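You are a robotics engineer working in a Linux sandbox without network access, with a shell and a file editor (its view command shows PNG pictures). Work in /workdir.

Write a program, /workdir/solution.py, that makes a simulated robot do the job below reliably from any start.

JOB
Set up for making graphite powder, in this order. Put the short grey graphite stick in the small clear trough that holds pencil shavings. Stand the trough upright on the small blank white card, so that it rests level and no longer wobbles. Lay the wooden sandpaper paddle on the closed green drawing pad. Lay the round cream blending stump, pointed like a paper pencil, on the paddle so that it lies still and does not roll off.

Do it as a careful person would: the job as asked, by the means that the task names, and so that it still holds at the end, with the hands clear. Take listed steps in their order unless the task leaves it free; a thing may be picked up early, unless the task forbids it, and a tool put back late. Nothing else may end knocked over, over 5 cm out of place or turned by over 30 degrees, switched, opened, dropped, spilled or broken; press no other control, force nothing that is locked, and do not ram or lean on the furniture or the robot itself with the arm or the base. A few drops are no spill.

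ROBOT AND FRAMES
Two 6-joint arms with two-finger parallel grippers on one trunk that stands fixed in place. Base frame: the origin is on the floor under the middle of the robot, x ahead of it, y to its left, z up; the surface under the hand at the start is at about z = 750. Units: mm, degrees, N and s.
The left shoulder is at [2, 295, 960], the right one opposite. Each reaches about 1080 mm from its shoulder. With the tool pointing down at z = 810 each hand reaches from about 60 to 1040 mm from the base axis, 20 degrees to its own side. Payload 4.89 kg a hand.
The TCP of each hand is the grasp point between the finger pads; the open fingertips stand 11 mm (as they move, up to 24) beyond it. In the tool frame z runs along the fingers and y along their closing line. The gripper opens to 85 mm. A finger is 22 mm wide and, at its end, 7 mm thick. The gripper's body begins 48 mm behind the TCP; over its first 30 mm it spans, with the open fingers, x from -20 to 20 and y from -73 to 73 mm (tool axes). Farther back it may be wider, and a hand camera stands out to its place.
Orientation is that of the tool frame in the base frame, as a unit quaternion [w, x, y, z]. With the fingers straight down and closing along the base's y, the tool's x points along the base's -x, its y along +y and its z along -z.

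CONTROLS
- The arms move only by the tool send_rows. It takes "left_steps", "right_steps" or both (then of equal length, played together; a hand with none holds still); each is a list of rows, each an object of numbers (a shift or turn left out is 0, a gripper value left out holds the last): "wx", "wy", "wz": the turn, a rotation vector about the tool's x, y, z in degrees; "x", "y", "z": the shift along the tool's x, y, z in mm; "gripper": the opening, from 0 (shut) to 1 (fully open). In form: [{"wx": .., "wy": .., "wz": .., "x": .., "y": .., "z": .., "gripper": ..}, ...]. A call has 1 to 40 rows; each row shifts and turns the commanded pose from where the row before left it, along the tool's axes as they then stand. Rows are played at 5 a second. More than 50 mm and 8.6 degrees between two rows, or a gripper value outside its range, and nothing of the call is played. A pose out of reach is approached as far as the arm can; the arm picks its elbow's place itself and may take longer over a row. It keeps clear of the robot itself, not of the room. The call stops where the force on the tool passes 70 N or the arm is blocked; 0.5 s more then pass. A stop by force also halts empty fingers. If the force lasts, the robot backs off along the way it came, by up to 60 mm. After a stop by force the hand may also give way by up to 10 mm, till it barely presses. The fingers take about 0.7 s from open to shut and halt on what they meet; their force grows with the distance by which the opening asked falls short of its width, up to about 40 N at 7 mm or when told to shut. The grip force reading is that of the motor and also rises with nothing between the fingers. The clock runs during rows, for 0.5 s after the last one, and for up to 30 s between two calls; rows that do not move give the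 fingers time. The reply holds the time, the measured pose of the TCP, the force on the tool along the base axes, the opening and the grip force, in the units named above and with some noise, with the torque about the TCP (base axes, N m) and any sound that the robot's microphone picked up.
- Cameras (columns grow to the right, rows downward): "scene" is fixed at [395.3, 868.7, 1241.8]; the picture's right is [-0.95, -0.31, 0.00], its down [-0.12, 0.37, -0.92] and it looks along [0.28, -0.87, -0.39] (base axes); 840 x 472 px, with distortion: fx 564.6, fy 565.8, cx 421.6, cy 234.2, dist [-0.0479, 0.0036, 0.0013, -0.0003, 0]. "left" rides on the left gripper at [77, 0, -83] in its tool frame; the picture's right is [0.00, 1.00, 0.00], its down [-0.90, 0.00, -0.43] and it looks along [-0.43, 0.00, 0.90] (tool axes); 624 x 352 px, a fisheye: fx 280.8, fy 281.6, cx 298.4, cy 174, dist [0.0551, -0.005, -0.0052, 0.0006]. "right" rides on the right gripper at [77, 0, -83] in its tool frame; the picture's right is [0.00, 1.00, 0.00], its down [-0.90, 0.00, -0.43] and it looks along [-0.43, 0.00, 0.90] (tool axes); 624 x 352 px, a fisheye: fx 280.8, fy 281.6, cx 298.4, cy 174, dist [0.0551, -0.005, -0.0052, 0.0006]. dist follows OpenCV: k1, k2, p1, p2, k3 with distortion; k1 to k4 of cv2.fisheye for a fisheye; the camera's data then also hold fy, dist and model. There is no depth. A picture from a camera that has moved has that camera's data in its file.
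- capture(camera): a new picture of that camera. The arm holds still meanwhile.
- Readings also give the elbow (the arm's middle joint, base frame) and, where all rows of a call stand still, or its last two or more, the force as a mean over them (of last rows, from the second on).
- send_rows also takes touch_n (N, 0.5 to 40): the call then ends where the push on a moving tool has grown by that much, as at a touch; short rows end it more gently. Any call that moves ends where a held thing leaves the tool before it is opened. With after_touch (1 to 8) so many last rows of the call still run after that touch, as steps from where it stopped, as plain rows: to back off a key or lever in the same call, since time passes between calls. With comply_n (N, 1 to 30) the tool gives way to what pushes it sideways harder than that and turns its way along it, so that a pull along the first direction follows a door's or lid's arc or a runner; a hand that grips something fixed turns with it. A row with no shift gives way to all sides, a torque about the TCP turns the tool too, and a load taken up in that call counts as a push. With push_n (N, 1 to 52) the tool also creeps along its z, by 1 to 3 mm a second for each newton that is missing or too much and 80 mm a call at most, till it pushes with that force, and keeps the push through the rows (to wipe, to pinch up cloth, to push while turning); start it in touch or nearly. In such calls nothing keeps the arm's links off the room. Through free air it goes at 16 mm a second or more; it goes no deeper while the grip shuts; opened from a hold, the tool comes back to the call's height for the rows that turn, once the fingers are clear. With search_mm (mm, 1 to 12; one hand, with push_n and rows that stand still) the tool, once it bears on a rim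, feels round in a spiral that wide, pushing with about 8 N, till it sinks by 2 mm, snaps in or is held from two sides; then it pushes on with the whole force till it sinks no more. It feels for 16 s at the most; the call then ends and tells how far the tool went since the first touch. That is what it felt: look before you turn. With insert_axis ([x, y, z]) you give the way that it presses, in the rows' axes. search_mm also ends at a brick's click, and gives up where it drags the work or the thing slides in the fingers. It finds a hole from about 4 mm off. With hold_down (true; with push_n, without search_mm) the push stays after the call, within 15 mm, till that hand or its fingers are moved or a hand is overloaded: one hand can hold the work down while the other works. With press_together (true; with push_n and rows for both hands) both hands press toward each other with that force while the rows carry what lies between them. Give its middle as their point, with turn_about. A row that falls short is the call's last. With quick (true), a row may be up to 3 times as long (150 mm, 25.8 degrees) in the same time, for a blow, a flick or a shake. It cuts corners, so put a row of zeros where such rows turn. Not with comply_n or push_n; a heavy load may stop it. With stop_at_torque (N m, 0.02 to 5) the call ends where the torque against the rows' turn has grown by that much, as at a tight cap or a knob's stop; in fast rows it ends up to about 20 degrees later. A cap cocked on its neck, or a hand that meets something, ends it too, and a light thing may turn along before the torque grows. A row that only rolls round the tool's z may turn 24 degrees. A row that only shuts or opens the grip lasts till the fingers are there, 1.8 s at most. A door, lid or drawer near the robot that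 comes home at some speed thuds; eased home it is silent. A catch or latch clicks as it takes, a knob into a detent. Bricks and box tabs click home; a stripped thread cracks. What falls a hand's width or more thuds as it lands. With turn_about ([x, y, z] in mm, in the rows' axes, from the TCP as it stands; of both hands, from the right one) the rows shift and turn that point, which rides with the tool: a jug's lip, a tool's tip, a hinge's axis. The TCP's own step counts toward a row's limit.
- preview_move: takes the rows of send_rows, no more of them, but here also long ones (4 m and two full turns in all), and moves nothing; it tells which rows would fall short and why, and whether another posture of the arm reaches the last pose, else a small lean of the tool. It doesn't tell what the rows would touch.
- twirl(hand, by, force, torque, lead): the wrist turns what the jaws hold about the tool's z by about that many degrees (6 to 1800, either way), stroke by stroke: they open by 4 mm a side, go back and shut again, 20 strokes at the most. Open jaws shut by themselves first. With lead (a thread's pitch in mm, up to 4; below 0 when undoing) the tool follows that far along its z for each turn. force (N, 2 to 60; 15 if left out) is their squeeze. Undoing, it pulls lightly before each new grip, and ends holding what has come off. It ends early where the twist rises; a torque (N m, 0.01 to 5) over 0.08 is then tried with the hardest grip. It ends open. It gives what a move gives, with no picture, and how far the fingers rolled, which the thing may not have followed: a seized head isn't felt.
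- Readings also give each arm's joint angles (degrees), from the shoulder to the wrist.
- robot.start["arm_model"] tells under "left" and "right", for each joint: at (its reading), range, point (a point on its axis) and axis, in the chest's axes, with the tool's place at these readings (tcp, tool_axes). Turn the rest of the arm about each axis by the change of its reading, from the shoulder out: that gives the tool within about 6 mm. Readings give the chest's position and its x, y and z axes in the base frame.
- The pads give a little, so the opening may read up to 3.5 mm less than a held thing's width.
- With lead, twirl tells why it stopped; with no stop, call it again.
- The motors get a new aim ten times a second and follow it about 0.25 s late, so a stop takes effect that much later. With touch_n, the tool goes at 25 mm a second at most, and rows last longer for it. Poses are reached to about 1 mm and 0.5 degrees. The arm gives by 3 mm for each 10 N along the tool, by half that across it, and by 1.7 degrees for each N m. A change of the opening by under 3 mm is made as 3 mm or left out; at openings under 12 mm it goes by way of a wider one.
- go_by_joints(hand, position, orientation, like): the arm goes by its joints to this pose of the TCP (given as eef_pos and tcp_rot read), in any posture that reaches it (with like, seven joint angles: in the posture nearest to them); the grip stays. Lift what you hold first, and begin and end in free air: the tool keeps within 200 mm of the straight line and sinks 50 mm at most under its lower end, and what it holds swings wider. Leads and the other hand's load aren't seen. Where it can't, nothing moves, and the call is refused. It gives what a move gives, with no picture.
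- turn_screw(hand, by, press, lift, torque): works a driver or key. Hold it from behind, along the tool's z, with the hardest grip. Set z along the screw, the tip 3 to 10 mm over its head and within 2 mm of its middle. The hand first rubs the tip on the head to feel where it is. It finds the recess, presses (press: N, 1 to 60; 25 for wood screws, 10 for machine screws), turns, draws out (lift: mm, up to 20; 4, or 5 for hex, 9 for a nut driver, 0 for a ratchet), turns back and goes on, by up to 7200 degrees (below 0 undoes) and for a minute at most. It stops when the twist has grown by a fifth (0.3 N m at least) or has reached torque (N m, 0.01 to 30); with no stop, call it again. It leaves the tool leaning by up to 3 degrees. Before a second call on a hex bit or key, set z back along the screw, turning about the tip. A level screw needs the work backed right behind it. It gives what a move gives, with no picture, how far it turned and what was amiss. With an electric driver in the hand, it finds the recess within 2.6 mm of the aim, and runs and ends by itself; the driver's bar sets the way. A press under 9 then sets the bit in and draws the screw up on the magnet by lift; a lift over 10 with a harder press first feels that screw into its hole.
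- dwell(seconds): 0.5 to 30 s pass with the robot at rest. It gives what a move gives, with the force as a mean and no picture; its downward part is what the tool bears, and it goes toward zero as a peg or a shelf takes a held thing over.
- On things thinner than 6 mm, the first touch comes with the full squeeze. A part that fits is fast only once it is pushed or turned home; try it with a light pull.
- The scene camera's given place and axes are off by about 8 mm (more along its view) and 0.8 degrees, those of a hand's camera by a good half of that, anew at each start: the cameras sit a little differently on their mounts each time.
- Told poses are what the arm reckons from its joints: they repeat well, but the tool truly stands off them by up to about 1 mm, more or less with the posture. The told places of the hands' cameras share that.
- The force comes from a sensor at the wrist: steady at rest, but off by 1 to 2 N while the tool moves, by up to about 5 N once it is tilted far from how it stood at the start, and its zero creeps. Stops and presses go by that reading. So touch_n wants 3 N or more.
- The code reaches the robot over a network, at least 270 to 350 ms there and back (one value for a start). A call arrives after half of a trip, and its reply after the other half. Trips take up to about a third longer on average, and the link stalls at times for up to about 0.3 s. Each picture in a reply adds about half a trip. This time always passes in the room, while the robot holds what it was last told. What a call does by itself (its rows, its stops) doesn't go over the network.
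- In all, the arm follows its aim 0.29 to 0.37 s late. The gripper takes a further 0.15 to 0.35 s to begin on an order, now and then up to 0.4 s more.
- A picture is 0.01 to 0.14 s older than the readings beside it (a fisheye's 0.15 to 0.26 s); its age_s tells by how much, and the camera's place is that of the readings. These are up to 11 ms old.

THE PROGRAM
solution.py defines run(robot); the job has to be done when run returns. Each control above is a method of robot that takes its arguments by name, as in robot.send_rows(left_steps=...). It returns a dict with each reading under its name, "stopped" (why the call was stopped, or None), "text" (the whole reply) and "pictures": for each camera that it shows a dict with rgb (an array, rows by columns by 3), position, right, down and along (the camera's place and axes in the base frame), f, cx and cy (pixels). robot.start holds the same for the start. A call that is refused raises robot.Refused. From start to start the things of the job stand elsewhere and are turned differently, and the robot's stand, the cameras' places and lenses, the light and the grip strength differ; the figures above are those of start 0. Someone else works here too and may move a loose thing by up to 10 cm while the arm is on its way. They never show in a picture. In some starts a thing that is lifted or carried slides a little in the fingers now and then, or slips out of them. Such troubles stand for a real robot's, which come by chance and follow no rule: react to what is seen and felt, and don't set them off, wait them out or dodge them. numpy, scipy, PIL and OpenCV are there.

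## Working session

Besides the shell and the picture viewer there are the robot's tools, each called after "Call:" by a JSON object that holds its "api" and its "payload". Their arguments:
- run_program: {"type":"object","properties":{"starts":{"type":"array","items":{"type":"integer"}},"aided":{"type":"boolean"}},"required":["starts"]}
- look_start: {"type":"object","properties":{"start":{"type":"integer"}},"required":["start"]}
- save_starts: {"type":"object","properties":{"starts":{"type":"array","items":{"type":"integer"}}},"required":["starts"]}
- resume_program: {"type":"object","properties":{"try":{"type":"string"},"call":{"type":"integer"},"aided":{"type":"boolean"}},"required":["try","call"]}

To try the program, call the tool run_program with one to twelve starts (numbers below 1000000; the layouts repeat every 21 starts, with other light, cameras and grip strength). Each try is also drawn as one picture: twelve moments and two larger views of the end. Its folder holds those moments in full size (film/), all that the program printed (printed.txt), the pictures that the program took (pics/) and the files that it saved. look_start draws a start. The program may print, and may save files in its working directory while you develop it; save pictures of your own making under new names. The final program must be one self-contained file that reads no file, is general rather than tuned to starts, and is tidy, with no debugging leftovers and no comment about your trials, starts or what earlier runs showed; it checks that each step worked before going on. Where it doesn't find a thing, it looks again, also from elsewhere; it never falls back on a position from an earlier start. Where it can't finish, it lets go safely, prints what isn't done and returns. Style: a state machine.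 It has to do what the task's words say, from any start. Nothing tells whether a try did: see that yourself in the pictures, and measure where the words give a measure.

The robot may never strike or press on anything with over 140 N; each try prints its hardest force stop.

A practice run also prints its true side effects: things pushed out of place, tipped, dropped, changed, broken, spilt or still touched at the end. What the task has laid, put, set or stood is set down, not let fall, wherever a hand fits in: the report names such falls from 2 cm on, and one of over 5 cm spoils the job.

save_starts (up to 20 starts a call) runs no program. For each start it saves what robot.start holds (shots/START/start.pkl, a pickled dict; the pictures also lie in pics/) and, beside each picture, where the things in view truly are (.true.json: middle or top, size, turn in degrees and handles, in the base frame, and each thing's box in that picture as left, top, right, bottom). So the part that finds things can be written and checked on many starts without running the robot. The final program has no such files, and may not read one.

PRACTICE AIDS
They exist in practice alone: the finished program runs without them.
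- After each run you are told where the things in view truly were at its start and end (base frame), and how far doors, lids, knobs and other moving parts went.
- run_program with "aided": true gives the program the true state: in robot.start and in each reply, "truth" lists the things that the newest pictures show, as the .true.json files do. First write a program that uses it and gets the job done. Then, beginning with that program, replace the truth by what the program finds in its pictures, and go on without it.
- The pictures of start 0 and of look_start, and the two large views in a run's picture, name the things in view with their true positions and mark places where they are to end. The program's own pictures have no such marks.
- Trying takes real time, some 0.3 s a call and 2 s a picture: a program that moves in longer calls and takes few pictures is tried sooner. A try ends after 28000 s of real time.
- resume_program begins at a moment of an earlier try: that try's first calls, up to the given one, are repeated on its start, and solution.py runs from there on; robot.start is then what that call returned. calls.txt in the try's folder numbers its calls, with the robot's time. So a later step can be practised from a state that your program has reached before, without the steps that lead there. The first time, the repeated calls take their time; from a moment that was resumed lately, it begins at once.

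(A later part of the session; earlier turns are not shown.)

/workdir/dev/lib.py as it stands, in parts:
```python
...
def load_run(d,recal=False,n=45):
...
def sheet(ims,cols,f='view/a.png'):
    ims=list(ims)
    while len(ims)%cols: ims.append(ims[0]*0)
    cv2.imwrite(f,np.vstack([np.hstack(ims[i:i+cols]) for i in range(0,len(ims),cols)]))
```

```bash
cd /workdir && cat src/55_scene.py dev/debug.py dev/lib.py dev/t_map2.py dev/ed.py build.sh; cut -c1-220 runs/029_start45/out.txt | head -150
```

```text
# ---------------------------------------------------------------- where everything is

class Scene:
    """The places of the job's things as last seen, and the clutter round them."""

    def __init__(self, views):
        self.clutter = Clutter(views)
        self.spots, self.floors = {}, {}
        self.refuted = {thing: [] for thing in THINGS}

    def on_desk(self, xy):
        return self.clutter.grid.at(self.clutter.desk, xy) > 0

    def riders(self, thing):
        """What lies on a thing, directly or not."""
        return [other for other in STACKING[STACKING.index(thing) + 1:]
                if thing.bed and thing in self.spots and other in self.spots
                and inside(thing.bed, to_thing(self.spots[thing], self.spots[other][:2])) > 0]

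    def note(self, thing, spot):
        """Gives a thing a new place; what lies on it goes along."""
        riders, old = self.riders(thing), self.spots.get(thing)
        self.spots[thing] = np.array(spot, float)
        self.floors[thing] = self.floor_under(thing, spot)
        for other in riders:
            x, y = to_desk(self.spots[thing], [to_thing(old, self.spots[other][:2])])[0]
            self.spots[other] = np.array([x, y, self.spots[other][2] + spot[2] - old[2]])
            self.floors[other] = self.floor_under(other, self.spots[other])

    def forget(self, thing):
        """A close look has shown that a thing is not where it was taken to be."""
        self.refuted[thing].append(self.spots.pop(thing)[:2])

    def floor_under(self, thing, spot):
        """The height of what a thing at this spot lies on."""
        floor = DESK
        for other in STACKING[:STACKING.index(thing)]:
            if other.bed and other in self.spots and inside(other.bed, to_thing(self.spots[other], spot[:2])) > 0:
                floor = max(floor, self.floors[other] + other.bed[3])
        return floor

    def unhidden(self, thing, views):
        """The views with what lies on a thing blanked out."""
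        solids = [box for other in self.riders(thing) for box in other.corners(self.spots[other], self.floors[other])]
        return [view.without(solids) for view in views]

    def in_trough(self, xy):
        return TROUGH in self.spots and inside(TROUGH.bed, to_thing(self.spots[TROUGH], xy)) > 0

    def fit(self, thing, views, spot, **options):
        look = STICK_IN_SHAVINGS if thing is STICK and self.in_trough(spot[:2]) else thing
        return fit(look, views, spot, self.floor_under(thing, spot), **options)

    def best_sighting(self, thing, views, candidates, known=None):
        """The most credible of the candidate spots; less is asked of a thing's known spot."""
        sightings = [self.fit(thing, views, spot) for spot in candidates]
        best = max((s for s in sightings if s.margin > 0 and s.seen > 0.5),
                   key=lambda s: s.score, default=None)
        if known is not None:
            stayed = self.fit(thing, views, known, inertia=0.003)
            if stayed.margin > -0.06 and stayed.seen > 0.3 and (best is None or best.score < stayed.score + 0.06):
                return stayed
        return best

    def candidates(self, thing, evidence, floor, allowed, count):
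        spots = guesses(thing, evidence, floor, lambda xy: self.on_desk(xy) & allowed(xy), count)
        if thing is STICK:
            spots += guesses(STICK_IN_SHAVINGS, evidence, floor, lambda xy: self.in_trough(xy) & allowed(xy), 1)
        return spots

    def find_anywhere(self, things, views, reachable):
        """Looks for things all over the desk. Returns those that are not found."""
        evidence = Evidence(views, Grid(*WORK_AREA, 1.5))
        missing = []
        for thing in sorted(things, key=STACKING.index):
            def allowed(xy):
                good = reachable(xy)
                for place in self.refuted[thing]:
                    good &= np.linalg.norm(xy - place, axis=-1) > 20
                return good

            sighting = self.best_sighting(thing, self.unhidden(thing, views),
                                          self.candidates(thing, evidence, DESK, allowed, 6))
            if sighting is None:
                missing.append(thing)
            else:
                self.note(thing, sighting.spot)
                self.clutter.erase(thing, sighting.spot)
        return missing

    def find_near(self, thing, views, radius=130.0):
        """Looks for a thing round its last place. Returns whether it is found."""
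        known, views = self.spots[thing], self.unhidden(thing, views)
        half = radius + thing.length / 2 + 20
        evidence = Evidence(views, Grid(known[0] - half, known[0] + half, known[1] - half, known[1] + half, 1.5))
        candidates = []
        for floor in {self.floors[thing], DESK}:
            candidates += self.candidates(thing, evidence, floor,
                                          lambda xy: np.linalg.norm(xy - known[:2], axis=-1) < radius, 3)
        sighting = self.best_sighting(thing, views, candidates, known)
        if sighting is not None:
            sighting.spot[2] = known[2] + wrap(sighting.spot[2] - known[2], thing.period)
            self.note(thing, sighting.spot)
        return sighting is not None

    def lies_on(self, thing, target):
        """Whether a thing lies on its target as the job asks."""
        if thing not in self.spots or target not in self.spots:
            return False
        points = to_desk(self.spots[thing], thing.bearing)
        return bool(inside(target.bed, to_thing(self.spots[target], points)).min() > 0)

    def relief(self, without):
        """The heights of everything but one thing and what lies on it."""
        heights = self.clutter.heights.copy()
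        left_out = [without] + self.riders(without) if without else []
        for thing in STACKING:
            if thing not in left_out and thing in self.spots:
                own, base = np.zeros_like(heights), self.floors[thing] - DESK
                for box in sorted(thing.solids, key=lambda box: box[3]):
                    self.clutter.draw(own, self.spots[thing], box, base + box[3], margin=-1)
                if thing.bed and thing.bed[3] < thing.height:
                    self.clutter.draw(own, self.spots[thing], thing.bed, base + thing.bed[3])
                heights = np.maximum(heights, own)
        return Relief(self.clutter.grid, heights)


# ---- development logging
import pickle as _pk, time as _time, traceback as _tb
_LOG, _OUT, _JOB, _TRUTH = [], [], [None], {}
_NAMES = {'graphite stick': STICK, 'shavings tray': TROUGH, 'small mount board': CARD, 'sandpaper lead pointer': PADDLE, 'drawing pad': PAD, 'blending stump': STUMP}
def _say(*a): _OUT.append(' '.join(str(np.round(x, 1)) if isinstance(x, (np.ndarray, float)) else str(x) for x in a))
def _true(th):
    t = _TRUTH.get(th)
    if t is None: return None
    c = np.array(t['centre'][:2], float) + (10 * heading(t['yaw'] + 90) if th is TROUGH else 0)
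    return np.r_[c, t['yaw'] + (90 if th in (STICK, TROUGH, PAD) else 0)]
def _patch(cls, name):
    def deco(f):
        old = getattr(cls, name)
        def new(self, *a, **k): return f(old, self, *a, **k)
        new.__name__ = name
        setattr(cls, name, new)
    return deco
def _log(arms, hand, pic, truth):
    j = _JOB[0]
    for t in truth or []:
        if t['name'] in _NAMES: _TRUTH[_NAMES[t['name']]] = t
    _LOG.append(dict(tag=getattr(j, 'now', 'start'), hand=hand, pic=pic, pose=arms.measured(hand), opening=arms.opening(hand), truth=truth,
                     thing=j.thing and j.thing.name, mount=arms.mounts[hand], grip=j.transfer and dict(vars(j.transfer.grip)),
                     spots=j.scene and {t.name: (s.copy(), j.scene.floors[t]) for t, s in j.scene.spots.items()}))
@_patch(Arms, 'look')
def _(old, self, hand):
    r = self.robot.capture(camera=hand); _log(self, hand, r['pictures'][hand], r.get('truth'))
    return self.view_of(hand, r['pictures'][hand])
@_patch(Arms, 'move')
def _(old, self, paths, *a, **k):
    ok = old(self, paths, *a, **k)
    for h, p in paths.items():
        p = np.reshape(p, (-1, 6))
        if not ok or len(p) > 1: _say('    move', h, 'ok' if ok else 'SHORT', p[-1], 'top', p[:, 2].max(), 'err', self.measured(h) - p[-1], (self.reading['stopped'] or '')[:110], '' if ok else self.reading[h + '_wrist_force'])
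    return ok
@_patch(Arms, 'grip')
def _(old, self, hand, *o):
    t = self.reading['t']; old(self, hand, *o); _say('    grip', hand, float(o[-1]), 'dt', self.reading['t'] - t, 'at', self.measured(hand)[:3], '->', self.opening(hand), self.reading[hand + '_grasp_force'], 'err', (self.measured(hand) - self.pose[hand]), 'F', self.reading[hand + '_wrist_force'], 'STOP ' + self.reading['stopped'] if self.reading['stopped'] else '')
@_patch(Scene, 'best_sighting')
def _(old, self, th, views, cands, known=None):
    s = old(self, th, views, cands, known); t = _true(th)
    _say('    see', th.name, len(views), 'NONE' if s is None else 's%.2f m%.2f v%.2f' % (s.score, s.margin + 0, s.seen), '' if s is None else s.spot,
         '' if s is None or t is None else 'err %s' % np.round(np.r_[to_thing(t, s.spot[:2]), wrap(s.spot[2] - t[2], th.period)], 1))
    return s
for _n in 'survey choose_step plan inspect draw_out approach grasp lift carry aim put_back set_down verify recover search_near search_desk review watch finish'.split():
    if hasattr(Job, _n):
        @_patch(Job, _n)
        def _(old, self, n=_n):
            self.now = n; _say(n, self.thing and self.thing.name, 't', self.arms.reading['t'], 'pic', len(_LOG)); c = _time.process_time()
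            r = old(self); self.path.append(n); self.cpu[n] += _time.process_time() - c
            if n == 'plan' and self.transfer: g = self.transfer.grip; _say('    plan', g.hand, 'u', g.u, 'open', g.opening, 'cost', float(g.cost), float(self.transfer.cost), self.transfer.pick, self.transfer.put, 'RELAY' * (self.put_on is None))
            return r
class _Spy:
    def __init__(self, robot): self._r, self._last, self._n = robot, '', 0
    def __getattr__(self, n):
        f = getattr(self._r, n)
        if n not in ('send_rows', 'dwell', 'capture'): return f
        def g(**k):
            r = f(**k); self._n += 1
            s = ''.join(l for l in r['text'].split('\n') if 'stops so far' in l)
            if s and s != self._last: _say('    FORCESTOP call', self._n, 't', r['t'], s, r['stopped'], {a: (b if not isinstance(b, list) else len(b)) for a, b in k.items()}); print('FORCESTOP', self._n, getattr(_JOB[0], 'now', ''), s)
            self._last = s or self._last
            for l in r['text'].split('\n'):
                if 'sound' in l or 'heard' in l: _say('    SOUND', l)
            return r
        return g
def run(robot):
    robot = _Spy(robot)
    np.set_printoptions(suppress=True, linewidth=200)
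    j = _JOB[0] = Job(robot); j.path = []; j.cpu = Counter()
    for h in HANDS: _log(j.arms, h, robot.start['pictures'][h], robot.start.get('truth'))
    try: j.run()
    except Exception: _say(_tb.format_exc()); print(_tb.format_exc()[-600:])
    finally:
        _say({k: round(v, 1) for k, v in j.cpu.items()})
        open('out.txt', 'w').write('\n'.join(_OUT) + '\n'); _pk.dump(_LOG, open('log.pkl', 'wb'))
        c = Counter(j.path); print('states', len(j.path), {k: v for k, v in c.items() if v > {'choose_step': 5, 'survey': 1, 'review': 1, 'watch': 1, 'finish': 1}.get(k, 4 if k in 'plan approach grasp lift carry aim set_down verify'.split() else 0)}, 'pics', len(_LOG))
import os,glob,pickle,time,sys,json
src=''.join(open(f).read() for f in sorted(glob.glob('/workdir/src/*.py')))
exec(compile(src,'all','exec'))
NAMES=dict(stick='graphite stick',trough='shavings tray',card='small mount board',paddle='sandpaper lead pointer',pad='drawing pad',stump='blending stump')
def load_log(f):
    log=pickle.load(open(f,'rb'))
    mounts={h:np.zeros(6) for h in HANDS}; views=[]
    for l in log:
        if l['hand']=='scene': continue
        if len(l['pose'])==2:
            p,R=l['pose']; y,pi,r=Rotation.from_matrix(R@TOOL_DOWN).as_euler('ZYX',degrees=True); pose=np.r_[p,y,-pi,r]
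        else: pose=l['pose']
        v=View(l['hand'],l['pic'],pose,l['opening'],mounts[l['hand']]); v.tag=l['tag']; v.pose=pose; v.truth=l.get('truth'); views.append(v)
    T={}
    for l in log:
        for t in l.get('truth') or []: T.setdefault(t['name'],t)
    return views,mounts,T
KEY=dict(stick=STICK,trough=TROUGH,card=CARD,paddle=PADDLE,pad=PAD,stump=STUMP)
def true_spot(k,t):
    dy=dict(stick=90,trough=90,pad=90).get(k,0); c=np.array(t['centre'][:2],float)
    if k=='trough': c=c+10*heading(t['yaw']+90)
    return np.r_[c,t['yaw']+dy]
def spot_err(th,s,t): return np.r_[to_thing(t,s[:2]),wrap(s[2]-t[2],th.period)]
np.set_printoptions(suppress=True,linewidth=170,precision=2)
BYNAME={t.name:t for t in THINGS}; TRUE={KEY[k]:n for k,n in NAMES.items()}; KOF={v:k for k,v in KEY.items()}
def load_run(d,recal=False,n=45):
    log=pickle.load(open(d+'/log.pkl','rb')); mounts={h:np.zeros(6) for h in HANDS}; views=[]; T={}
    for l in log:
        if l['mount'].any(): mounts[l['hand']][:]=l['mount']
    tints={l['hand']:View(l['hand'],l['pic'],l['pose'],l['opening'],np.zeros(6)).hand_tint() if not os.environ.get('RAW') else 1.0 for l in log[:2]}
    for l in log[:n]:
        v=View(l['hand'],l['pic'],l['pose'],l['opening'],mounts[l['hand']],tints[l['hand']]); v.tag=l['tag']; v.pose=l['pose']; v.log=l
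        for t in l['truth'] or []: T[t['name']]=t
        v.T=dict(T); v.thing=BYNAME.get(l['thing']); v.grip=l['grip'] and Grip(**{('turn' if k=='flip' else k):x for k,x in l['grip'].items()}); views.append(v)
    if recal:
        f=d+'/mounts.pkl'
        if not os.path.exists(f):
            pad=tspot(views[15],PAD); calibrate(views[:16],mounts,lambda xy: inside(PAD.bed,to_thing(pad,xy))<-20); pickle.dump(mounts,open(f,'wb'))
        for h,x in pickle.load(open(f,'rb')).items(): mounts[h][:]=x
        for v in views: v.mask_hand(1.5)
    return views,mounts
def tspot(v,th): return true_spot(KOF[th],v.T[TRUE[th]])
def tfloor(v,th): return v.T[TRUE[th]]['foot_top_z'][0]
def shown(v,things=()):
    im=v.rgb[...,::-1].copy(); c,_=cv2.findContours(v.usable,cv2.RETR_LIST,cv2.CHAIN_APPROX_NONE); im=im.astype(np.uint8); cv2.drawContours(im,c,-1,(0,0,255),1)
    for th,spot,floor in things:
        for m in th.marks:
            for p in v.project(at_height(to_desk(spot,m.points),floor+m.height)):
                if m.cue=='edge' and not m.absent: cv2.circle(im,tuple(int(x) for x in p.round()),1,(0,255,0),-1)
    return im
def sheet(ims,cols,f='view/a.png'):
    ims=list(ims)
    while len(ims)%cols: ims.append(ims[0]*0)
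    cv2.imwrite(f,np.vstack([np.hstack(ims[i:i+cols]) for i in range(0,len(ims),cols)]))
"""t_map2.py RUN:N ... x0 x1 y0 y1 : ortho picture and clutter heights after N pictures"""
import sys; sys.path.insert(0,'dev')
from lib import *
def state(d,n):
    views,m=load_run(d,False,n); sc=Scene(views[:16])
    first=views[16].log['spots']
    for th in STACKING:
        if th.name in first: sc.clutter.erase(th,first[th.name][0])
    for v in views[16:]:
        if v.tag!='aim': sc.clutter.carve([v])
    for k,(s,f) in views[-1].log['spots'].items(): sc.spots[BYNAME[k]]=s; sc.floors[BYNAME[k]]=f
    return views,sc
def ortho(views,g):
    tot=0; W=1e-9; p=at_height(g.xy,DESK)
    for v in views:
        rgb,seen=v.sample(p); w=(seen/v.pixel_size(p)**6)[...,None]; tot=tot+rgb*w; W=W+w
    return (tot/W)[...,::-1].clip(0,255).astype(np.uint8)
if __name__=='__main__':
    x0,x1,y0,y1=map(float,sys.argv[-4:]); ims=[]
    for a in sys.argv[1:-4]:
        d,n=a.split(':'); views,sc=state(d,int(n)); g=Grid(x0,x1,y0,y1,1.0)
        h=sc.clutter.grid.at(sc.clutter.heights,g.xy); c=cv2.applyColorMap((np.sqrt(h/190)*255).astype(np.uint8),cv2.COLORMAP_JET); c[h==0]=0
        ims+=[ortho(views[:16],g)[::-1,::-1],c[::-1,::-1]]
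    sheet(ims,2)
def sub(f,a,b,n=1):
    f='/workdir/'+f; s=open(f).read(); assert s.count(a)>=1,(f,a); open(f,'w').write(s.replace(a,b) if n==0 else s.replace(a,b,n))
def between(f,a,b,new):
    f='/workdir/'+f; s=open(f).read(); i=s.index(a); j=s.index(b,i) if b else len(s); open(f,'w').write(s[:i]+new+s[j:])
#!/bin/bash
cd /workdir; cat src/*.py > solution.py; [ "$1" = final ] || cat $([ -n "$1" ] && echo dev/$1.py) dev/debug.py >> solution.py; python -m py_compile solution.py && rm -rf __pycache__
survey None t 0.0 pic 2
    see drawing pad 16 s0.84 m0.20 v1.00 [556.6 184.2  72.6] err [-0.6 -0.8 -0.4]
    see white card 16 s0.88 m0.13 v1.00 [545.3 -30.5  21.9] err [-0.1  0.6 -0.1]
    see drawing pad 16 s0.84 m0.20 v1.00 [556.7 184.5  72.8] err [-0.3 -0.8 -0.2]
    see shavings trough 16 s0.75 m0.22 v1.00 [ 529.6 -414.2  336.2] err [ 0.9 -0.8  0.2]
    see sandpaper paddle 16 s0.89 m0.19 v1.00 [ 787.4 -303.5   24.4] err [-1.2 -1.1 -0.6]
    see blending stump 16 s0.87 m0.15 v1.00 [901.5 364.4  94.5] err [0.7 1.5 0.5]
    see graphite stick 16 s0.81 m0.11 v1.00 [ 697.5 -519.9   15.5] err [ 0.3 -1.  -0.5]
choose_step None t 33.9 pic 16
plan graphite stick t 33.9 pic 16
    plan right u 0 open 18 cost 26.4 41.2 [ 705.  -514.7  779.9   15.5  -24.    -8. ] [ 538.3 -413.3  783.9    6.2  -24.     0. ] 
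inspect graphite stick t 33.9 pic 16
    move left ok [ 360.  600. 1000.   20.    0.   -0.] top 1020.0 err [ 0.6 -0.3 -1.   0.1 -0.   0. ]  
    move right ok [ 707.4 -521.4  939.    -8.9    0.     0. ] top 1020.0 err [ 0.5 -0.5 -0.3  0.1 -0.   0. ]  
    grip right 85.0 dt 1.2 at [ 707.9 -521.9  938.7] -> 85.1 0.1 err [ 0.5 -0.5 -0.3 -0.1 -0.   0. ] F [0.1, 0.2, -0.4] 
    move right ok [ 700.8 -510.4  888.    71.1    0.     0. ] top 939.0 err [ 0.5 -0.4  0.  -0.1 -0.   0. ]  
    grip right 85.0 dt 1.2 at [ 701.2 -510.8  888.1] -> 85.1 0.2 err [ 0.4 -0.4  0.1 -0.1 -0.   0. ] F [-0.2, 0.1, 0.3] 
    move right ok [ 697.7 -529.9  873.   -88.9    0.     0. ] top 944.0 err [ 0.4 -0.1 -0.3  0.  -0.1 -0.1]  
    grip right 85.0 dt 1.2 at [ 698.1 -530.   872.8] -> 85.1 0.1 err [ 0.4 -0.1 -0.2  0.  -0.1 -0.1] F [0.0, -0.2, 0.5] 
    move right ok [ 689.7 -513.6  901.   141.1    0.     0. ] top 944.0 err [ 0.3 -0.  -0.4 -0.1  0.  -0.1]  
    grip right 85.0 dt 1.2 at [ 690.  -513.6  900.6] -> 85.1 0.0 err [ 0.3 -0.  -0.4 -0.1  0.  -0.1] F [0.0, -0.4, 0.1] 
    see graphite stick 4 s0.88 m0.18 v1.00 [ 697.4 -519.5   15.5] err [ 0.3 -0.6 -0.5]
plan graphite stick t 88.5 pic 20
    plan right u 0 open 67 cost 14.8 22.6 [ 696.  -514.5  775.1  -74.5   16.     0. ] [677.4 -15.6 775.1 -60.   16.    0. ] RELAY
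approach graphite stick t 88.5 pic 20
    grip right 67.0 dt 3.5 at [ 690.  -513.6  900.6] -> 67.3 0.0 err [ 0.3 -0.  -0.4 -0.1  0.  -0.1] F [-0.1, -0.1, 0.0] 
    move right ok [ 696.  -514.5  845.1  -74.5   16.     0. ] top 944.0 err [ 0.6  0.3 -0.3  0.4  0.  -0. ]  
    see graphite stick 1 s0.88 m0.18 v1.00 [ 697.6 -520.1   15.5] err [ 0.3 -1.3 -0.5]
grasp graphite stick t 100.6 pic 21
    grip right 43.0 dt 1.7 at [ 695.4 -515.4  774.7] -> 46.7 18.3 err [-0.7  0.4 -0.1 -0.2 -0.  -0.1] F [0.0, -0.2, 0.2] 
lift graphite stick t 110.4 pic 21
carry graphite stick t 112.2 pic 21
    move right ok [677.4 -15.6 793.1 -60.   16.    0. ] top 793.1 err [-0.1  0.6 -0.7  0.1  0.   0.1]  
set_down graphite stick t 118.2 pic 21
    move right SHORT [677.4 -15.6 770.1 -60.   16.    0. ] top 770.1 err [-0.   0.6  5.4  0.1  0.1  0.1] stopped in row 8 (right hand): the force on the tool changed by as much as was asked; the commanded pose now l [-0.
    grip right 55.0 dt 1.6 at [677.4 -15.  775.5] -> 55.1 0.1 err [ 0.   0.   0.   0.  -0.1 -0.1] F [0.0, -0.6, 0.2] 
verify graphite stick t 128.9 pic 21
plan graphite stick t 128.9 pic 21
    plan right u 0 open 27 cost 0.0 16.5 [680.  -19.4 775.8  30.1   0.    0. ] [ 529.6 -414.2  779.8    6.2    0.     0. ] 
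approach graphite stick t 128.9 pic 21
    grip right 27.0 dt 2.5 at [677.4 -15.4 845.4] -> 27.4 0.1 err [-0.   0.2  0.3  0.2 -0.2 -0.2] F [0.0, -0.1, -0.6] 
    move right ok [680.  -19.4 845.8  30.1   0.    0. ] top 845.8 err [-0.1  0.3  0.3 -0.2 -0.1  0. ]  
    see graphite stick 1 s0.88 m0.18 v1.00 [ 680.4  -18.8 -329.9] err [ 0.9 -1.4  0.1]
grasp graphite stick t 136.1 pic 22
    grip right 3.0 dt 2.2 at [680.5 -18.6 775.7] -> 6.8 24.7 err [ 0.1  0.3  0.6 -0.2 -0.1  0. ] F [-0.2, -0.6, 0.4] 
lift graphite stick t 146.2 pic 22
aim graphite stick t 148.2 pic 22
    move right ok [ 538.1 -307.7  797.8    6.2    0.     0. ] top 797.8 err [-0.3  0.9  0.8  0.1 -0.5  0.1]  
    see shavings trough 1 s0.74 m0.21 v1.00 [ 530.4 -414.2  336.2] err [ 1.6 -0.5  0.2]
carry graphite stick t 152.7 pic 23
    move right ok [ 530.4 -414.2  825.7   36.2    0.     0. ] top 825.7 err [-0.5  0.6  0.6 -0.  -0.1  0.1]  
set_down graphite stick t 156.1 pic 23
    move right SHORT [ 530.4 -414.2  774.7   36.2    0.     0. ] top 774.7 err [-0.4  1.   5.9 -0.1 -0.1  0.1] stopped in row 9 (right hand): the force on the tool changed by as much as was asked; the commanded pose now 
    grip right 15.0 dt 1.6 at [ 530.  -413.2  780.6] -> 15.2 0.1 err [0. 0. 0. 0. 0. 0.] F [0.2, -0.5, 0.7] 
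verify graphite stick t 168.6 pic 23
    grip right 85.0 dt 2.2 at [ 530.4 -414.3  849.2] -> 85.1 0.0 err [ 0.  -0.1 -0.5 -0.1 -0.1  0.1] F [-0.3, 0.0, 0.1] 
    see shavings trough 1 s0.74 m0.23 v0.86 [ 528.9 -413.9  335.1] err [ 0.1 -0.8 -0.9]
    see graphite stick 1 s0.97 m0.20 v1.00 [ 529.3 -414.5   35. ] err [-0.1 -0.5 -1. ]
choose_step graphite stick t 172.6 pic 24
plan shavings trough t 172.6 pic 24
    plan right u 0 open 78 cost 0.0 4.3 [ 528.9 -413.9  784.5  -24.9    0.    -0. ] [550.3 -29.9 786.5   6.9   0.    0. ] 
approach shavings trough t 172.6 pic 24
    grip right 78.0 dt 3.1 at [ 530.4 -414.3  849.2] -> 77.9 0.1 err [ 0.  -0.1 -0.5 -0.1 -0.1  0.1] F [-0.3, 0.0, 0.0] 
    move right ok [ 528.9 -413.9  854.5  -24.9    0.     0. ] top 854.5 err [ 0.9 -0.  -0.4 -0.  -0.   0.1]  
    see shavings trough 1 s0.73 m0.22 v0.86 [ 529.7 -415.   335.1] err [ 1.3 -1.6 -0.9]
grasp shavings trough t 179.2 pic 25
    grip right 54.0 dt 2.0 at [ 529.  -415.8  784.9] -> 58.1 17.2 err [-0.1 -0.9  0.5  0.1 -0.   0.1] F [0.2, -0.4, -0.1] 
lift shavings trough t 189.3 pic 25
aim shavings trough t 191.3 pic 25
    move right ok [ 582.8 -131.8  804.5    6.9    0.     0. ] top 804.5 err [ 0.3  0.4 -0.6 -0.1 -0.  -0.3]  
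    see white card 1 s0.81 m0.11 v0.83 [545.8 -29.6  21.9] err [-0.9 -0.1 -0.1]
carry shavings trough t 195.5 pic 26
    move right ok [550.8 -29.  804.9   6.9   0.    0. ] top 804.9 err [ 0.1  0.1 -0.3 -0.1 -0.2  0.2]  
set_down shavings trough t 198.7 pic 26
    move right SHORT [550.8 -29.  781.9   6.9   0.    0. ] top 781.9 err [ 0.1  0.1 11.9 -0.1 -0.2  0.1] stopped in row 3 (right hand): the force on the tool changed by as much as was asked; the commanded pose now l [0.1
    move right SHORT [550.9 -28.9 785.9   6.8  -0.2   0.1] top 785.9 err [0.5 0.  7.4 0.  0.  0. ] stopped in row 6 (right hand): the force on the tool changed by as much as was asked; the commanded pose now l [-0.2, -0.
    grip right 66.0 dt 1.6 at [551.4 -28.9 793.3] -> 66.1 0.1 err [0. 0. 0. 0. 0. 0.] F [-0.3, 0.0, 0.0] 
verify shavings trough t 210.4 pic 26
    grip right 85.0 dt 1.6 at [550.6 -29.2 856.4] -> 85.1 0.2 err [-0.2 -0.2 -0.5 -0.1  0.3 -0.1] F [0.0, -0.2, -0.1] 
    see white card 1 s0.80 m0.13 v0.75 [545.8 -30.3  21.9] err [-0.6  0.6 -0.1]
    see shavings trough 1 s0.52 m-0.02 v0.87 [550.9 -29.    6.8] err [ 1.  -0.3 -0.2]
choose_step shavings trough t 213.9 pic 27
plan sandpaper paddle t 213.9 pic 27
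    plan right u 15 open 52 cost 0.0 11.1 [ 801.1 -297.3  774.8   24.4    0.     0. ] [566.  188.9 784.8  42.8   0.    0. ] 
approach sandpaper paddle t 213.9 pic 27
    grip right 52.0 dt 5.0 at [550.6 -29.2 856.4] -> 52.1 0.1 err [-0.2 -0.2 -0.5 -0.1  0.3 -0.1] F [-0.1, -0.5, -0.2] 
    move right ok [ 801.1 -297.3  844.8   24.4    0.     0. ] top 856.9 err [-0.3  0.6  0.6  0.2  0.2 -0.2]  
    see sandpaper paddle 1 s0.86 m0.18 v0.94 [ 787.5 -303.    24.6] err [-0.9 -0.7 -0.4]
grasp sandpaper paddle t 223.7 pic 28
    grip right 28.0 dt 2.0 at [ 801.5 -296.8  775.2] -> 31.9 18.2 err [ 0.9  0.7  1.5  0.   0.2 -0.2] F [0.1, -0.3, 0.3] 
lift sandpaper paddle t 234.1 pic 28
aim sandpaper paddle t 236.0 pic 28
    move right SHORT [652.  125.5 802.8  42.8   0.    0. ] top 827.2 err [  81.4 -360.6   -1.8  -14.8    0.1   -0.3] stopped in row 5 (right hand): the held thing left the tool; the commanded pose is now the measured one
recover sandpaper paddle t 237.9 pic 28
    grip right 39.7 dt 1.6 at [ 733.3 -234.7  801. ] -> 39.5 0.1 err [-0.1  0.4  0.  -0.  -0.1  0. ] F [0.2, -0.4, 0.2] 
search_near sandpaper paddle t 244.5 pic 28
    move right ok [ 729.9 -239.6  860.    15.1    0.     0. ] top 860.0 err [-0.4  0.   0.6 -0.  -0.  -0.2]  
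    grip right 85.0 dt 1.8 at [ 729.5 -239.5  860.5] -> 84.7 0.2 err [-0.4  0.1  0.5  0.1 -0.  -0.2] F [0.4, -0.2, -0.4] 
    see sandpaper paddle 1 s0.89 m0.19 v1.00 [ 749.4 -268.2   22.4] err [ 0.3 -0.3 -0.6]
choose_step sandpaper paddle t 248.1 pic 29
plan sandpaper paddle t 248.1 pic 29
    plan right u 15 open 52 cost 0.0 10.6 [ 763.2 -262.5  774.8   22.4    0.     0. ] [566.  188.9 784.8  42.8   0.    0. ] 
approach sandpaper paddle t 248.1 pic 29
    grip right 52.0 dt 5.0 at [ 729.5 -239.5  860.5] -> 52.1 0.1 err [-0.4  0.1  0.5  0.1 -0.  -0.2] F [0.2, -0.1, -0.4] 
    move right ok [ 763.2 -262.5  844.8   22.4    0.     0. ] top 860.0 err [ 0.1 -0.3  0.1 -0.2 -0.  -0.2]  
    see sandpaper paddle 1 s0.87 m0.19 v0.95 [ 749.5 -268.5   22.6] err [ 0.2 -0.6 -0.4]
grasp sandpaper paddle t 254.9 pic 30
    grip right 28.0 dt 2.0 at [ 763.1 -263.3  774.7] -> 31.9 18.1 err [-0.3 -0.3  0.4  0.1  0.  -0.4] F [-0.1, -0.3, 0.4] 
lift sandpaper paddle t 265.2 pic 30
aim sandpaper paddle t 267.2 pic 30
    move right SHORT [652.  125.5 802.8  42.8   0.    0. ] top 814.7 err [ 139.6 -257.    11.9  -14.6   -0.2    0.1] stopped in row 8 (right hand): the held thing left the tool; the commanded pose is now the measured one
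recover sandpaper paddle t 269.7 pic 30
    grip right 39.7 dt 1.6 at [ 791.6 -131.2  814.7] -> 39.5 0.0 err [0.  0.3 0.  0.  0.  0.1] F [0.2, -0.1, -0.2] 
search_near sandpaper paddle t 276.2 pic 30
    move right ok [ 787.6 -135.   860.    21.4    0.     0. ] top 860.0 err [ 0.6  0.2 -0.1 -0.2  0.   0.1]  
    grip right 85.0 dt 2.0 at [ 788.2 -134.7  860. ] -> 84.7 0.0 err [ 0.6  0.3  0.  -0.1  0.   0.1] F [0.1, 0.0, -0.2] 
    see sandpaper paddle 1 s0.78 m0.10 v0.94 [ 771.  -153.3    3.5] err [ 6.9 -1.7  0.5]
choose_step sandpaper paddle t 280.0 pic 31
plan sandpaper paddle t 280.0 pic 31
    plan right u -36 open 42 cost 14.0 22.8 [ 735.  -155.5  775.5    3.5    0.     0. ] [528.5 154.3 785.5  42.8   0.    0. ] 
approach sandpaper paddle t 280.0 pic 31
    grip right 42.0 dt 4.3 at [ 788.2 -134.7  859.9] -> 42.2 0.0 err [ 0.6  0.3 -0.1 -0.1  0.   0.1] F [0.3, 0.1, 0.0] 
    move right ok [ 735.  -155.5  845.5    3.5    0.     0. ] top 860.0 err [-0.  -0.   0.3  0.2  0.   0.2]  
    see sandpaper paddle 1 s0.74 m0.05 v0.88 [ 765.7 -153.6    3.7] err [ 1.6 -1.7  0.7]
grasp sandpaper paddle t 286.2 pic 32
    grip right 18.0 dt 2.0 at [ 729.3 -156.1  776.2] -> 28.5 26.6 err [0.4 0.2 0.7 0.1 0.  0.1] F [0.2, -0.5, 0.3] 
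    grip right 42.0 dt 1.6 at [ 729.3 -156.1  776.1] -> 41.4 0.1 err [0.4 0.2 0.6 0.1 0.  0.1] F [0.3, -0.5, 0.4] 
plan sandpaper paddle t 300.9 pic 32
    plan right u -36 open 42 cost 14.0 22.8 [ 729.7 -156.   775.5    3.7    0.     0. ] [528.5 154.3 785.5  42.8   0.    0. ] 
approach sandpaper paddle t 300.9 pic 32
    grip right 42.0 dt 2.3 at [ 729.4 -156.6  845.9] -> 41.4 0.1 err [ 0.5 -0.3  0.4  0.1  0.   0.1] F [0.1, -0.4, -0.7] 
    move right ok [ 729.7 -156.   845.5    3.7    0.     0. ] top 845.5 err [0.3 0.4 0.5 0.1 0.  0.1]  
    see sandpaper paddle 1 s0.74 m0.06 v0.85 [ 766.9 -153.9    3.7] err [ 2.8 -1.1 -0.3]
grasp sandpaper paddle t 304.6 pic 33
    grip right 18.0 dt 1.9 at [ 731.5 -156.9  775.7] -> 28.9 26.7 err [0.5 0.1 1.  0.1 0.  0.1] F [0.1, -0.3, 0.3] 
    grip right 42.0 dt 1.6 at [ 731.5 -156.9  775.7] -> 42.2 0.1 err [0.5 0.1 1.  0.1 0.  0.1] F [0.2, -0.3, 0.1] 
plan sandpaper paddle t 319.4 pic 33
    plan right u -36 open 42 cost 14.0 22.8 [ 731.  -156.3  775.5    3.7    0.     0. ] [528.5 154.3 785.5  42.8   0.    0. ] 
approach sandpaper paddle t 319.4 pic 33
    grip right 42.0 dt 2.2 at [ 731.4 -156.9  846.4] -> 42.2 0.0 err [0.4 0.1 0.9 0.1 0.  0.1] F [0.5, -0.6, -0.1] 
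    move right ok [ 731.  -156.3  845.5    3.7    0.     0. ] top 845.5 err [ 0.4 -0.6  0.9  0.1  0.   0.1]  
    see sandpaper paddle 1 s0.73 m0.04 v0.87 [ 765.4 -154.5    4.3] err [ 0.3 -1.5  0.3]
grasp sandpaper paddle t 323.1 pic 34
    grip right 18.0 dt 1.9 at [ 729.5 -156.8  775.3] -> 28.5 26.8 err [ 0.7  0.2  1.7 -0.1  0.   0.1] F [0.2, -0.1, 0.6] 
    grip right 42.0 dt 1.7 at [ 729.5 -156.8  775.3] -> 41.4 0.2 err [ 0.7  0.2  1.7 -0.1  0.   0.1] F [0.2, 0.3, 0.6] 
plan sandpaper paddle t 337.8 pic 34
    plan right u -36 open 42 cost 14.0 22.7 [ 729.5 -157.2  775.5    4.3    0.     0. ] [528.5 154.3 785.5  42.8   0.    0. ] 
approach sandpaper paddle t 337.8 pic 34
    grip right 42.0 dt 2.3 at [ 729.  -156.6  847.4] -> 41.4 0.1 err [ 0.2  0.4  1.9 -0.1  0.   0.1] F [-0.5, 0.1, -0.7] 
    move right ok [ 729.5 -157.2  845.5    4.3    0.     0. ] top 845.5 err [ 0.3  0.   1.8 -0.1  0.   0.1]  
```

```bash
cd /workdir && cut -c1-200 runs/029_start45/out.txt | sed -n '150,420p' | grep -E "plan right|plan left|grip right (18|28)|see|search" | head -60; ls runs/029_start45 runs/029_start45/film; python - <<'E'
import sys; sys.path.insert(0,'dev')
from lib import *
views,m=load_run('runs/029_start45',False,34)
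print(views[33].T['sandpaper lead pointer'])
sheet([views[i].rgb[...,::-1].clip(0,255).astype(np.uint8) for i in (28,30,31,32)],2)
E
```

```text
    see sandpaper paddle 1 s0.74 m0.06 v0.85 [ 766.9 -154.4    4. ] err [ 1.8 -1.5  0. ]
    grip right 18.0 dt 2.0 at [ 730.3 -157.2  775.9] -> 28.5 25.7 err [-0.   0.3  2.2  0.2  0.   0.1] F [0.2, 0.2, 0.8] 
    plan right u -36 open 42 cost 14.0 22.7 [ 729.5 -157.2  775.5    4.3    0.     0. ] [528.5 154.3 785.5  42.8   0.    0. ] 
search_desk sandpaper paddle t 356.6 pic 35
    see sandpaper paddle 14 NONE  
    see sandpaper paddle 14 s0.80 m0.10 v1.00 [ 767.1 -155.5    4.3] err [ 1.9 -2.6  0.3]
    plan right u -36 open 42 cost 14.0 22.6 [ 731.2 -158.2  775.5    4.3    0.     0. ] [528.5 154.3 785.5  42.8   0.    0. ] 
    see sandpaper paddle 1 s0.75 m0.06 v0.87 [ 766.  -154.8    4.3] err [ 0.9 -1.8  0.3]
    grip right 18.0 dt 2.0 at [ 730.4 -157.3  775.4] -> 28.5 26.4 err [ 1.   1.4  2.4 -0.1 -0.2 -0.1] F [0.0, -0.2, 1.0] 
    plan right u -36 open 42 cost 14.0 22.6 [ 731.2 -158.2  775.5    4.3    0.     0. ] [528.5 154.3 785.5  42.8   0.    0. ] 
search_desk sandpaper paddle t 484.3 pic 64
    see sandpaper paddle 14 NONE  
    see sandpaper paddle 14 s0.80 m0.10 v1.00 [ 767.1 -155.9    4.6] err [ 2.  -2.   0.6]
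    plan right u -36 open 42 cost 14.0 22.6 [ 731.2 -158.8  775.5    4.6    0.     0. ] [528.5 154.3 785.5  42.8   0.    0. ] 
    see sandpaper paddle 1 s0.72 m0.03 v0.88 [ 766.3 -154.8    4.6] err [ 1.3 -0.8  0.6]
    grip right 18.0 dt 2.1 at [ 730.5 -157.3  775.6] -> 28.5 26.8 err [ 1.   2.4  3.1  0.1 -0.  -0.2] F [0.6, -0.5, 0.4] 
    plan right u -36 open 42 cost 14.0 22.6 [ 731.2 -158.8  775.5    4.6    0.     0. ] [528.5 154.3 785.5  42.8   0.    0. ] 
search_desk sandpaper paddle t 611.8 pic 93
    see sandpaper paddle 14 NONE  
    see sandpaper paddle 14 s0.80 m0.10 v1.00 [ 767.1 -156.     4.6] err [ 2.  -2.1  0.6]
    plan right u -36 open 42 cost 14.0 22.6 [ 731.2 -158.9  775.5    4.6    0.     0. ] [528.5 154.3 785.5  42.8   0.    0. ] 
    see sandpaper paddle 1 s0.72 m0.03 v0.88 [ 765.8 -154.8    4.6] err [ 0.8 -0.9  0.6]
    grip right 18.0 dt 2.0 at [ 729.8 -157.6  775.7] -> 28.5 25.5 err [ 1.1  3.1  3.2  0.   0.3 -0.4] F [0.5, 0.0, 0.7] 
    plan right u -36 open 42 cost 14.0 22.6 [ 731.2 -158.9  775.5    4.6    0.     0. ] [528.5 154.3 785.5  42.8   0.    0. ] 
search_desk sandpaper paddle t 739.8 pic 122
    see sandpaper paddle 14 NONE  
    see sandpaper paddle 14 s0.80 m0.10 v1.00 [ 767.1 -156.     4.9] err [ 1.9 -2.2 -0.1]
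    plan right u -36 open 42 cost 14.0 22.7 [ 731.2 -159.1  775.5    4.9    0.     0. ] [528.5 154.3 785.5  42.8   0.    0. ] 
    see sandpaper paddle 1 s0.70 m0.01 v0.90 [ 765.6 -155.4    4.9] err [ 0.4 -1.5 -0.1]
    grip right 18.0 dt 2.3 at [ 729.8 -157.9  776. ] -> 28.5 27.1 err [ 1.6  3.6  3.5  0.1 -0.  -0.3] F [0.7, -0.4, 0.1] 
{'survey': 15.9, 'choose_step': 0.0, 'plan': 15.1, 'inspect': 0.8, 'approach': 10.2, 'grasp': 0.3, 'lift': 0.0, 'carry': 0.1, 'set_down': 0.1, 'verify': 2.1, 'aim': 1.3, 'recover': 0.0, 'search_near':
runs/029_start45:
calls.txt
film
film.png
log.pkl
out.txt
pics
printed.txt
solution.py

runs/029_start45/film:
00_0s.png
01_25s.png
02_86s.png
03_112s.png
04_162s.png
05_202s.png
06_284s.png
07_357s.png
08_499s.png
09_627s.png
10_822s.png
11_873s.png
{'name': 'sandpaper lead pointer', 'centre': [765.0, -153.0, 761.0], 'size': [180.0, 32.0, 9.0], 'yaw': 4.0, 'tilt': 152, 'foot_top_z': [750.0, 773.0]}
```

View /workdir/view/a.png

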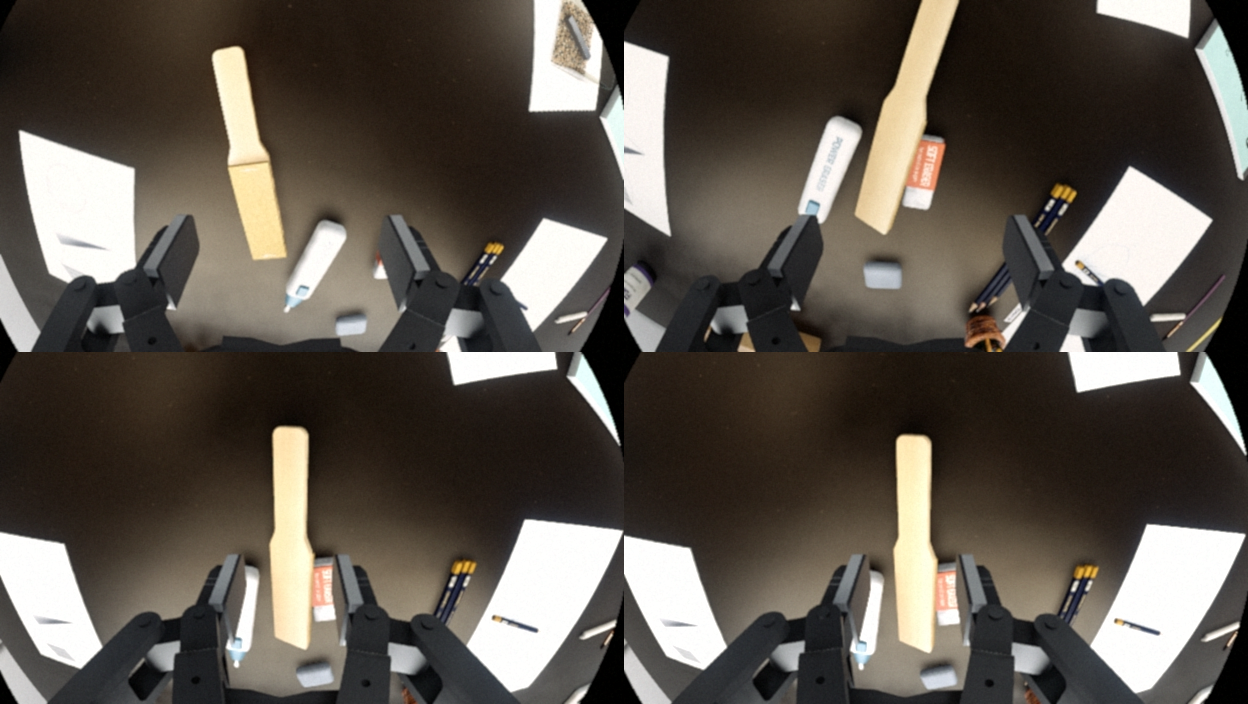

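```bash
cd /workdir && grep -l "u -36" runs/*/out.txt; for f in runs/0{19,28,29}_*/out.txt; do echo $f $(grep -E "^(recover|put_back|draw_out|search_near|inspect)" $f | cut -d' ' -f1-3 | tr '\n' ';'); done; grep -A12 "u -36" runs/0[01]*/out.txt | grep -E "grip (right|left) (18|16|17)" | cut -c1-170 | head; cut -c1-190 runs/029_start48/out.txt | grep -B12 -A14 "^put_back"
```

```text
runs/009_start10/out.txt
runs/015_start21/out.txt
runs/029_start42/out.txt
runs/029_start45/out.txt
runs/029_start46/out.txt
runs/019_start22/out.txt inspect sandpaper paddle;draw_out sandpaper paddle;search_near sandpaper paddle;recover blending stump;search_near blending stump;
runs/019_start30/out.txt
runs/028_start32/out.txt
runs/028_start33/out.txt
runs/028_start34/out.txt recover sandpaper paddle;search_near sandpaper paddle;
runs/028_start35/out.txt search_near shavings trough;
runs/028_start36/out.txt
runs/028_start38/out.txt
runs/028_start39/out.txt
runs/028_start40/out.txt
runs/029_start41/out.txt
runs/029_start42/out.txt inspect sandpaper paddle;
runs/029_start43/out.txt inspect sandpaper paddle;draw_out sandpaper paddle;search_near sandpaper paddle;inspect sandpaper paddle;draw_out sandpaper paddle;search_near sandpaper paddle;inspect sandpaper paddle;draw_out sandpaper paddle;search_near sandpaper paddle;inspect sandpaper paddle;draw_out sandpaper paddle;search_near sandpaper paddle;inspect sandpaper paddle;draw_out sandpaper paddle;search_near sandpaper paddle;inspect sandpaper paddle;draw_out sandpaper paddle;search_near sandpaper paddle;inspect sandpaper paddle;draw_out sandpaper paddle;search_near sandpaper paddle;
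runs/029_start44/out.txt
runs/029_start45/out.txt inspect graphite stick;recover sandpaper paddle;search_near sandpaper paddle;recover sandpaper paddle;search_near sandpaper paddle;
runs/029_start46/out.txt inspect sandpaper paddle;search_near sandpaper paddle;
runs/029_start47/out.txt
runs/029_start48/out.txt put_back graphite stick;search_near graphite stick;
runs/009_start10/out.txt-    grip right 18.0 -> 29.7 28.6
runs/015_start21/out.txt-    grip right 18.0 -> 28.8 39.4 err [ 1.1  2.5 -0.7  0.3 -0.   0.2] F [0.2, -0.2, 0.0]
runs/015_start21/out.txt-    grip right 18.0 -> 29.3 39.6 err [ 0.7  1.8 -1.5  0.4 -0.   0.2] F [-0.2, -0.6, -0.1]
    move right ok [ 495.8 -302.2  845.8   -0.     0.     0. ] top 1020.0 err [ 0.6  0.3 -0.6  0.1 -0.1 -0.2]  
    see graphite stick 1 s0.68 m-0.02 v1.00 [ 495.8 -302.2    0. ] err [-0.2 -0.2  0. ]
grasp graphite stick t 63.4 pic 17
    grip right 3.0 dt 2.3 at [ 495.5 -302.7  775.7] -> 6.7 35.2 err [ 0.3 -0.4  0.3  0.1 -0.1 -0.2] F [-0.2, -0.2, 0.4] 
lift graphite stick t 73.6 pic 17
aim graphite stick t 75.6 pic 17
    move right ok [485.5 -40.3 797.8 -28.9   0.    0. ] top 797.8 err [ 0.3 -0.2  0.5  0.1 -0.1 -0.1]  
    see shavings trough 1 s0.71 m0.18 v1.00 [ 415.7 -121.1  179.9] err [ 1.3 -1.1 -1.1]
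carry graphite stick t 80.3 pic 18
    move right ok [ 415.7 -121.1  825.7  -60.1    0.     0. ] top 825.7 err [ 0.  -0.4 -0.2  0.1 -0.   0. ]  
set_down graphite stick t 83.8 pic 18
    move right SHORT [ 415.7 -121.1  786.7  -60.1    0.     0. ] top 786.7 err [ 0.3 -0.  26.3  0.2  0.1 -0.1] stopped in row 6 (right hand): the force on the tool changed by as much as was 
put_back graphite stick t 87.5 pic 18
carry graphite stick t 87.5 pic 18
    move right ok [ 495.5 -302.7  793.7   -0.     0.     0. ] top 825.7 err [-1.5 -0.2  0.1 -0.3 -0.   0. ]  
set_down graphite stick t 91.8 pic 18
    move right SHORT [ 495.5 -302.7  770.7   -0.     0.     0. ] top 770.7 err [-1.2 -0.1  5.8 -0.3 -0.   0. ] stopped in row 9 (right hand): the force on the tool changed by as much as was 
    grip right 15.0 dt 1.6 at [ 494.4 -302.8  776.6] -> 14.9 0.0 err [ 0.1  0.   0.1 -0.   0.   0. ] F [0.3, 0.1, 0.2] 
verify graphite stick t 102.8 pic 18
search_near graphite stick t 102.8 pic 18
    move right ok [ 423.3 -114.7  860.    40.     0.     0. ] top 860.0 err [-0.4 -0.2  0.5  0.2  0.  -0.3]  
    grip right 85.0 dt 2.4 at [ 423.  -115.   860.5] -> 85.2 0.1 err [-0.3 -0.3  0.5  0.1 -0.  -0.1] F [0.5, -0.5, -0.4] 
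    see shavings trough 1 s0.69 m0.16 v1.00 [ 406.3 -132.3  179.1] err [ 0.7  0.3 -0.9]
choose_step graphite stick t 108.5 pic 19
plan graphite stick t 108.5 pic 19
    plan right u 0 open 27 cost 0.0 14.9 [ 494.3 -302.8  775.8   -0.3    0.     0. ] [ 406.3 -132.3  779.8   29.1    0.     0. ] 
approach graphite stick t 108.5 pic 19
```

```bash
cd /workdir && cut -c1-190 runs/029_start46/out.txt | grep -B3 -A22 "^inspect" | head -70; cat runs/029_start45/printed.txt
```

```text
choose_step shavings trough t 160.1 pic 22
plan sandpaper paddle t 160.1 pic 22
    plan right u -36 open 42 cost 21.1 32.3 [ 791.3 -187.4  777.8   78.6    8.    -3. ] [439.1 121.  787.8 159.7   8.    0. ] 
inspect sandpaper paddle t 160.1 pic 22
    move left ok [ 360.  600. 1000.   20.    0.   -0.] top 1000.0 err [ 1.7 -0.3 -0.4 -0.2  0.3 -0.2]  
    move right ok [ 809.5 -146.   923.    20.1    0.     0. ] top 1000.0 err [-3.4  1.4 -1.8  0.3 -0.1  0.2]  
    grip right 85.0 dt 1.1 at [ 806.1 -144.7  921.3] -> 85.2 0.1 err [-3.4  1.3 -1.7  0.3 -0.1  0.2] F [-0.3, -0.5, -0.4] 
    move right ok [ 798.3 -139.6  975.   100.1    0.     0. ] top 979.9 err [-3.2  1.2 -1.5  0.3 -0.1 -0.1]  
    grip right 85.0 dt 1.1 at [ 795.1 -138.4  973.4] -> 85.2 0.1 err [-3.2  1.2 -1.6  0.2 -0.1 -0.1] F [-0.1, -0.2, 0.1] 
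    move right ok [ 805.1 -158.   981.   -59.9    0.     0. ] top 981.0 err [-3.   1.3 -1.6  0.  -0.1 -0.2]  
    grip right 85.0 dt 1.1 at [ 802.  -156.7  979.4] -> 85.2 0.0 err [-3.1  1.3 -1.6  0.2 -0.1 -0.2] F [0.0, 0.1, -0.2] 
    move right ok [ 790.2 -147.7  888.   170.1    0.     0. ] top 985.9 err [-3.6  1.1 -1.6  0.2  0.3  0.3]  
    grip right 85.0 dt 1.1 at [ 786.6 -146.6  886.4] -> 85.2 0.1 err [-3.6  1.1 -1.6  0.2  0.3  0.3] F [-0.4, -0.1, 0.2] 
    see sandpaper paddle 4 s0.86 m0.16 v1.00 [ 800.1 -149.4   78.8] err [-0.4 -0.2 -0.2]
plan sandpaper paddle t 204.9 pic 26
    plan left u 50 open 43 cost 20.2 31.6 [811.4 -92.2 777.3  78.8 -24.    0. ] [447.4 171.8 787.3  39.7 -24.    0. ] 
approach sandpaper paddle t 204.9 pic 26
    move right ok [ 360. -600. 1000.  -20.    0.    0.] top 1000.0 err [-1.3 -0.4  0.8  0.3 -0.1 -0.2]  
    grip left 43.0 dt 2.4 at [361.5 600.  999.4] -> 42.8 0.1 err [ 1.5  0.  -0.6 -0.3  0.3 -0.2] F [-0.3, 0.0, -0.6] 
    move left ok [811.4 -92.2 847.3  78.8 -24.    0. ] top 1000.0 err [-2.  -1.7  1.7 -0.3  0.1 -0.3]  
    see sandpaper paddle 1 s0.86 m0.16 v1.00 [ 799.3 -149.9   78.8] err [-1.1  0.5 -0.2]
grasp sandpaper paddle t 228.8 pic 27
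    grip left 28.0 dt 1.9 at [810.7 -92.3 777.3] -> 32.0 20.9 err [-1.  -1.4  1.2 -0.3  0.1 -0.3] F [0.6, 0.0, 0.2] 
lift sandpaper paddle t 238.9 pic 27
aim sandpaper paddle t 240.9 pic 27
    move left ok [529.9 103.8 805.3  39.7 -24.    0. ] top 829.3 err [ 0.4  0.1 -0.3 -0.2 -0.1 -0.1]  
Stopped: too many attempts to plan.
Not done: the sandpaper paddle is not seen on the drawing pad.
Not done: the blending stump is not seen on the sandpaper paddle.
states 81 {'choose_step': 9, 'plan': 18, 'inspect': 1, 'approach': 13, 'grasp': 13, 'lift': 5, 'recover': 2, 'search_near': 2, 'search_desk': 4} pics 151
```

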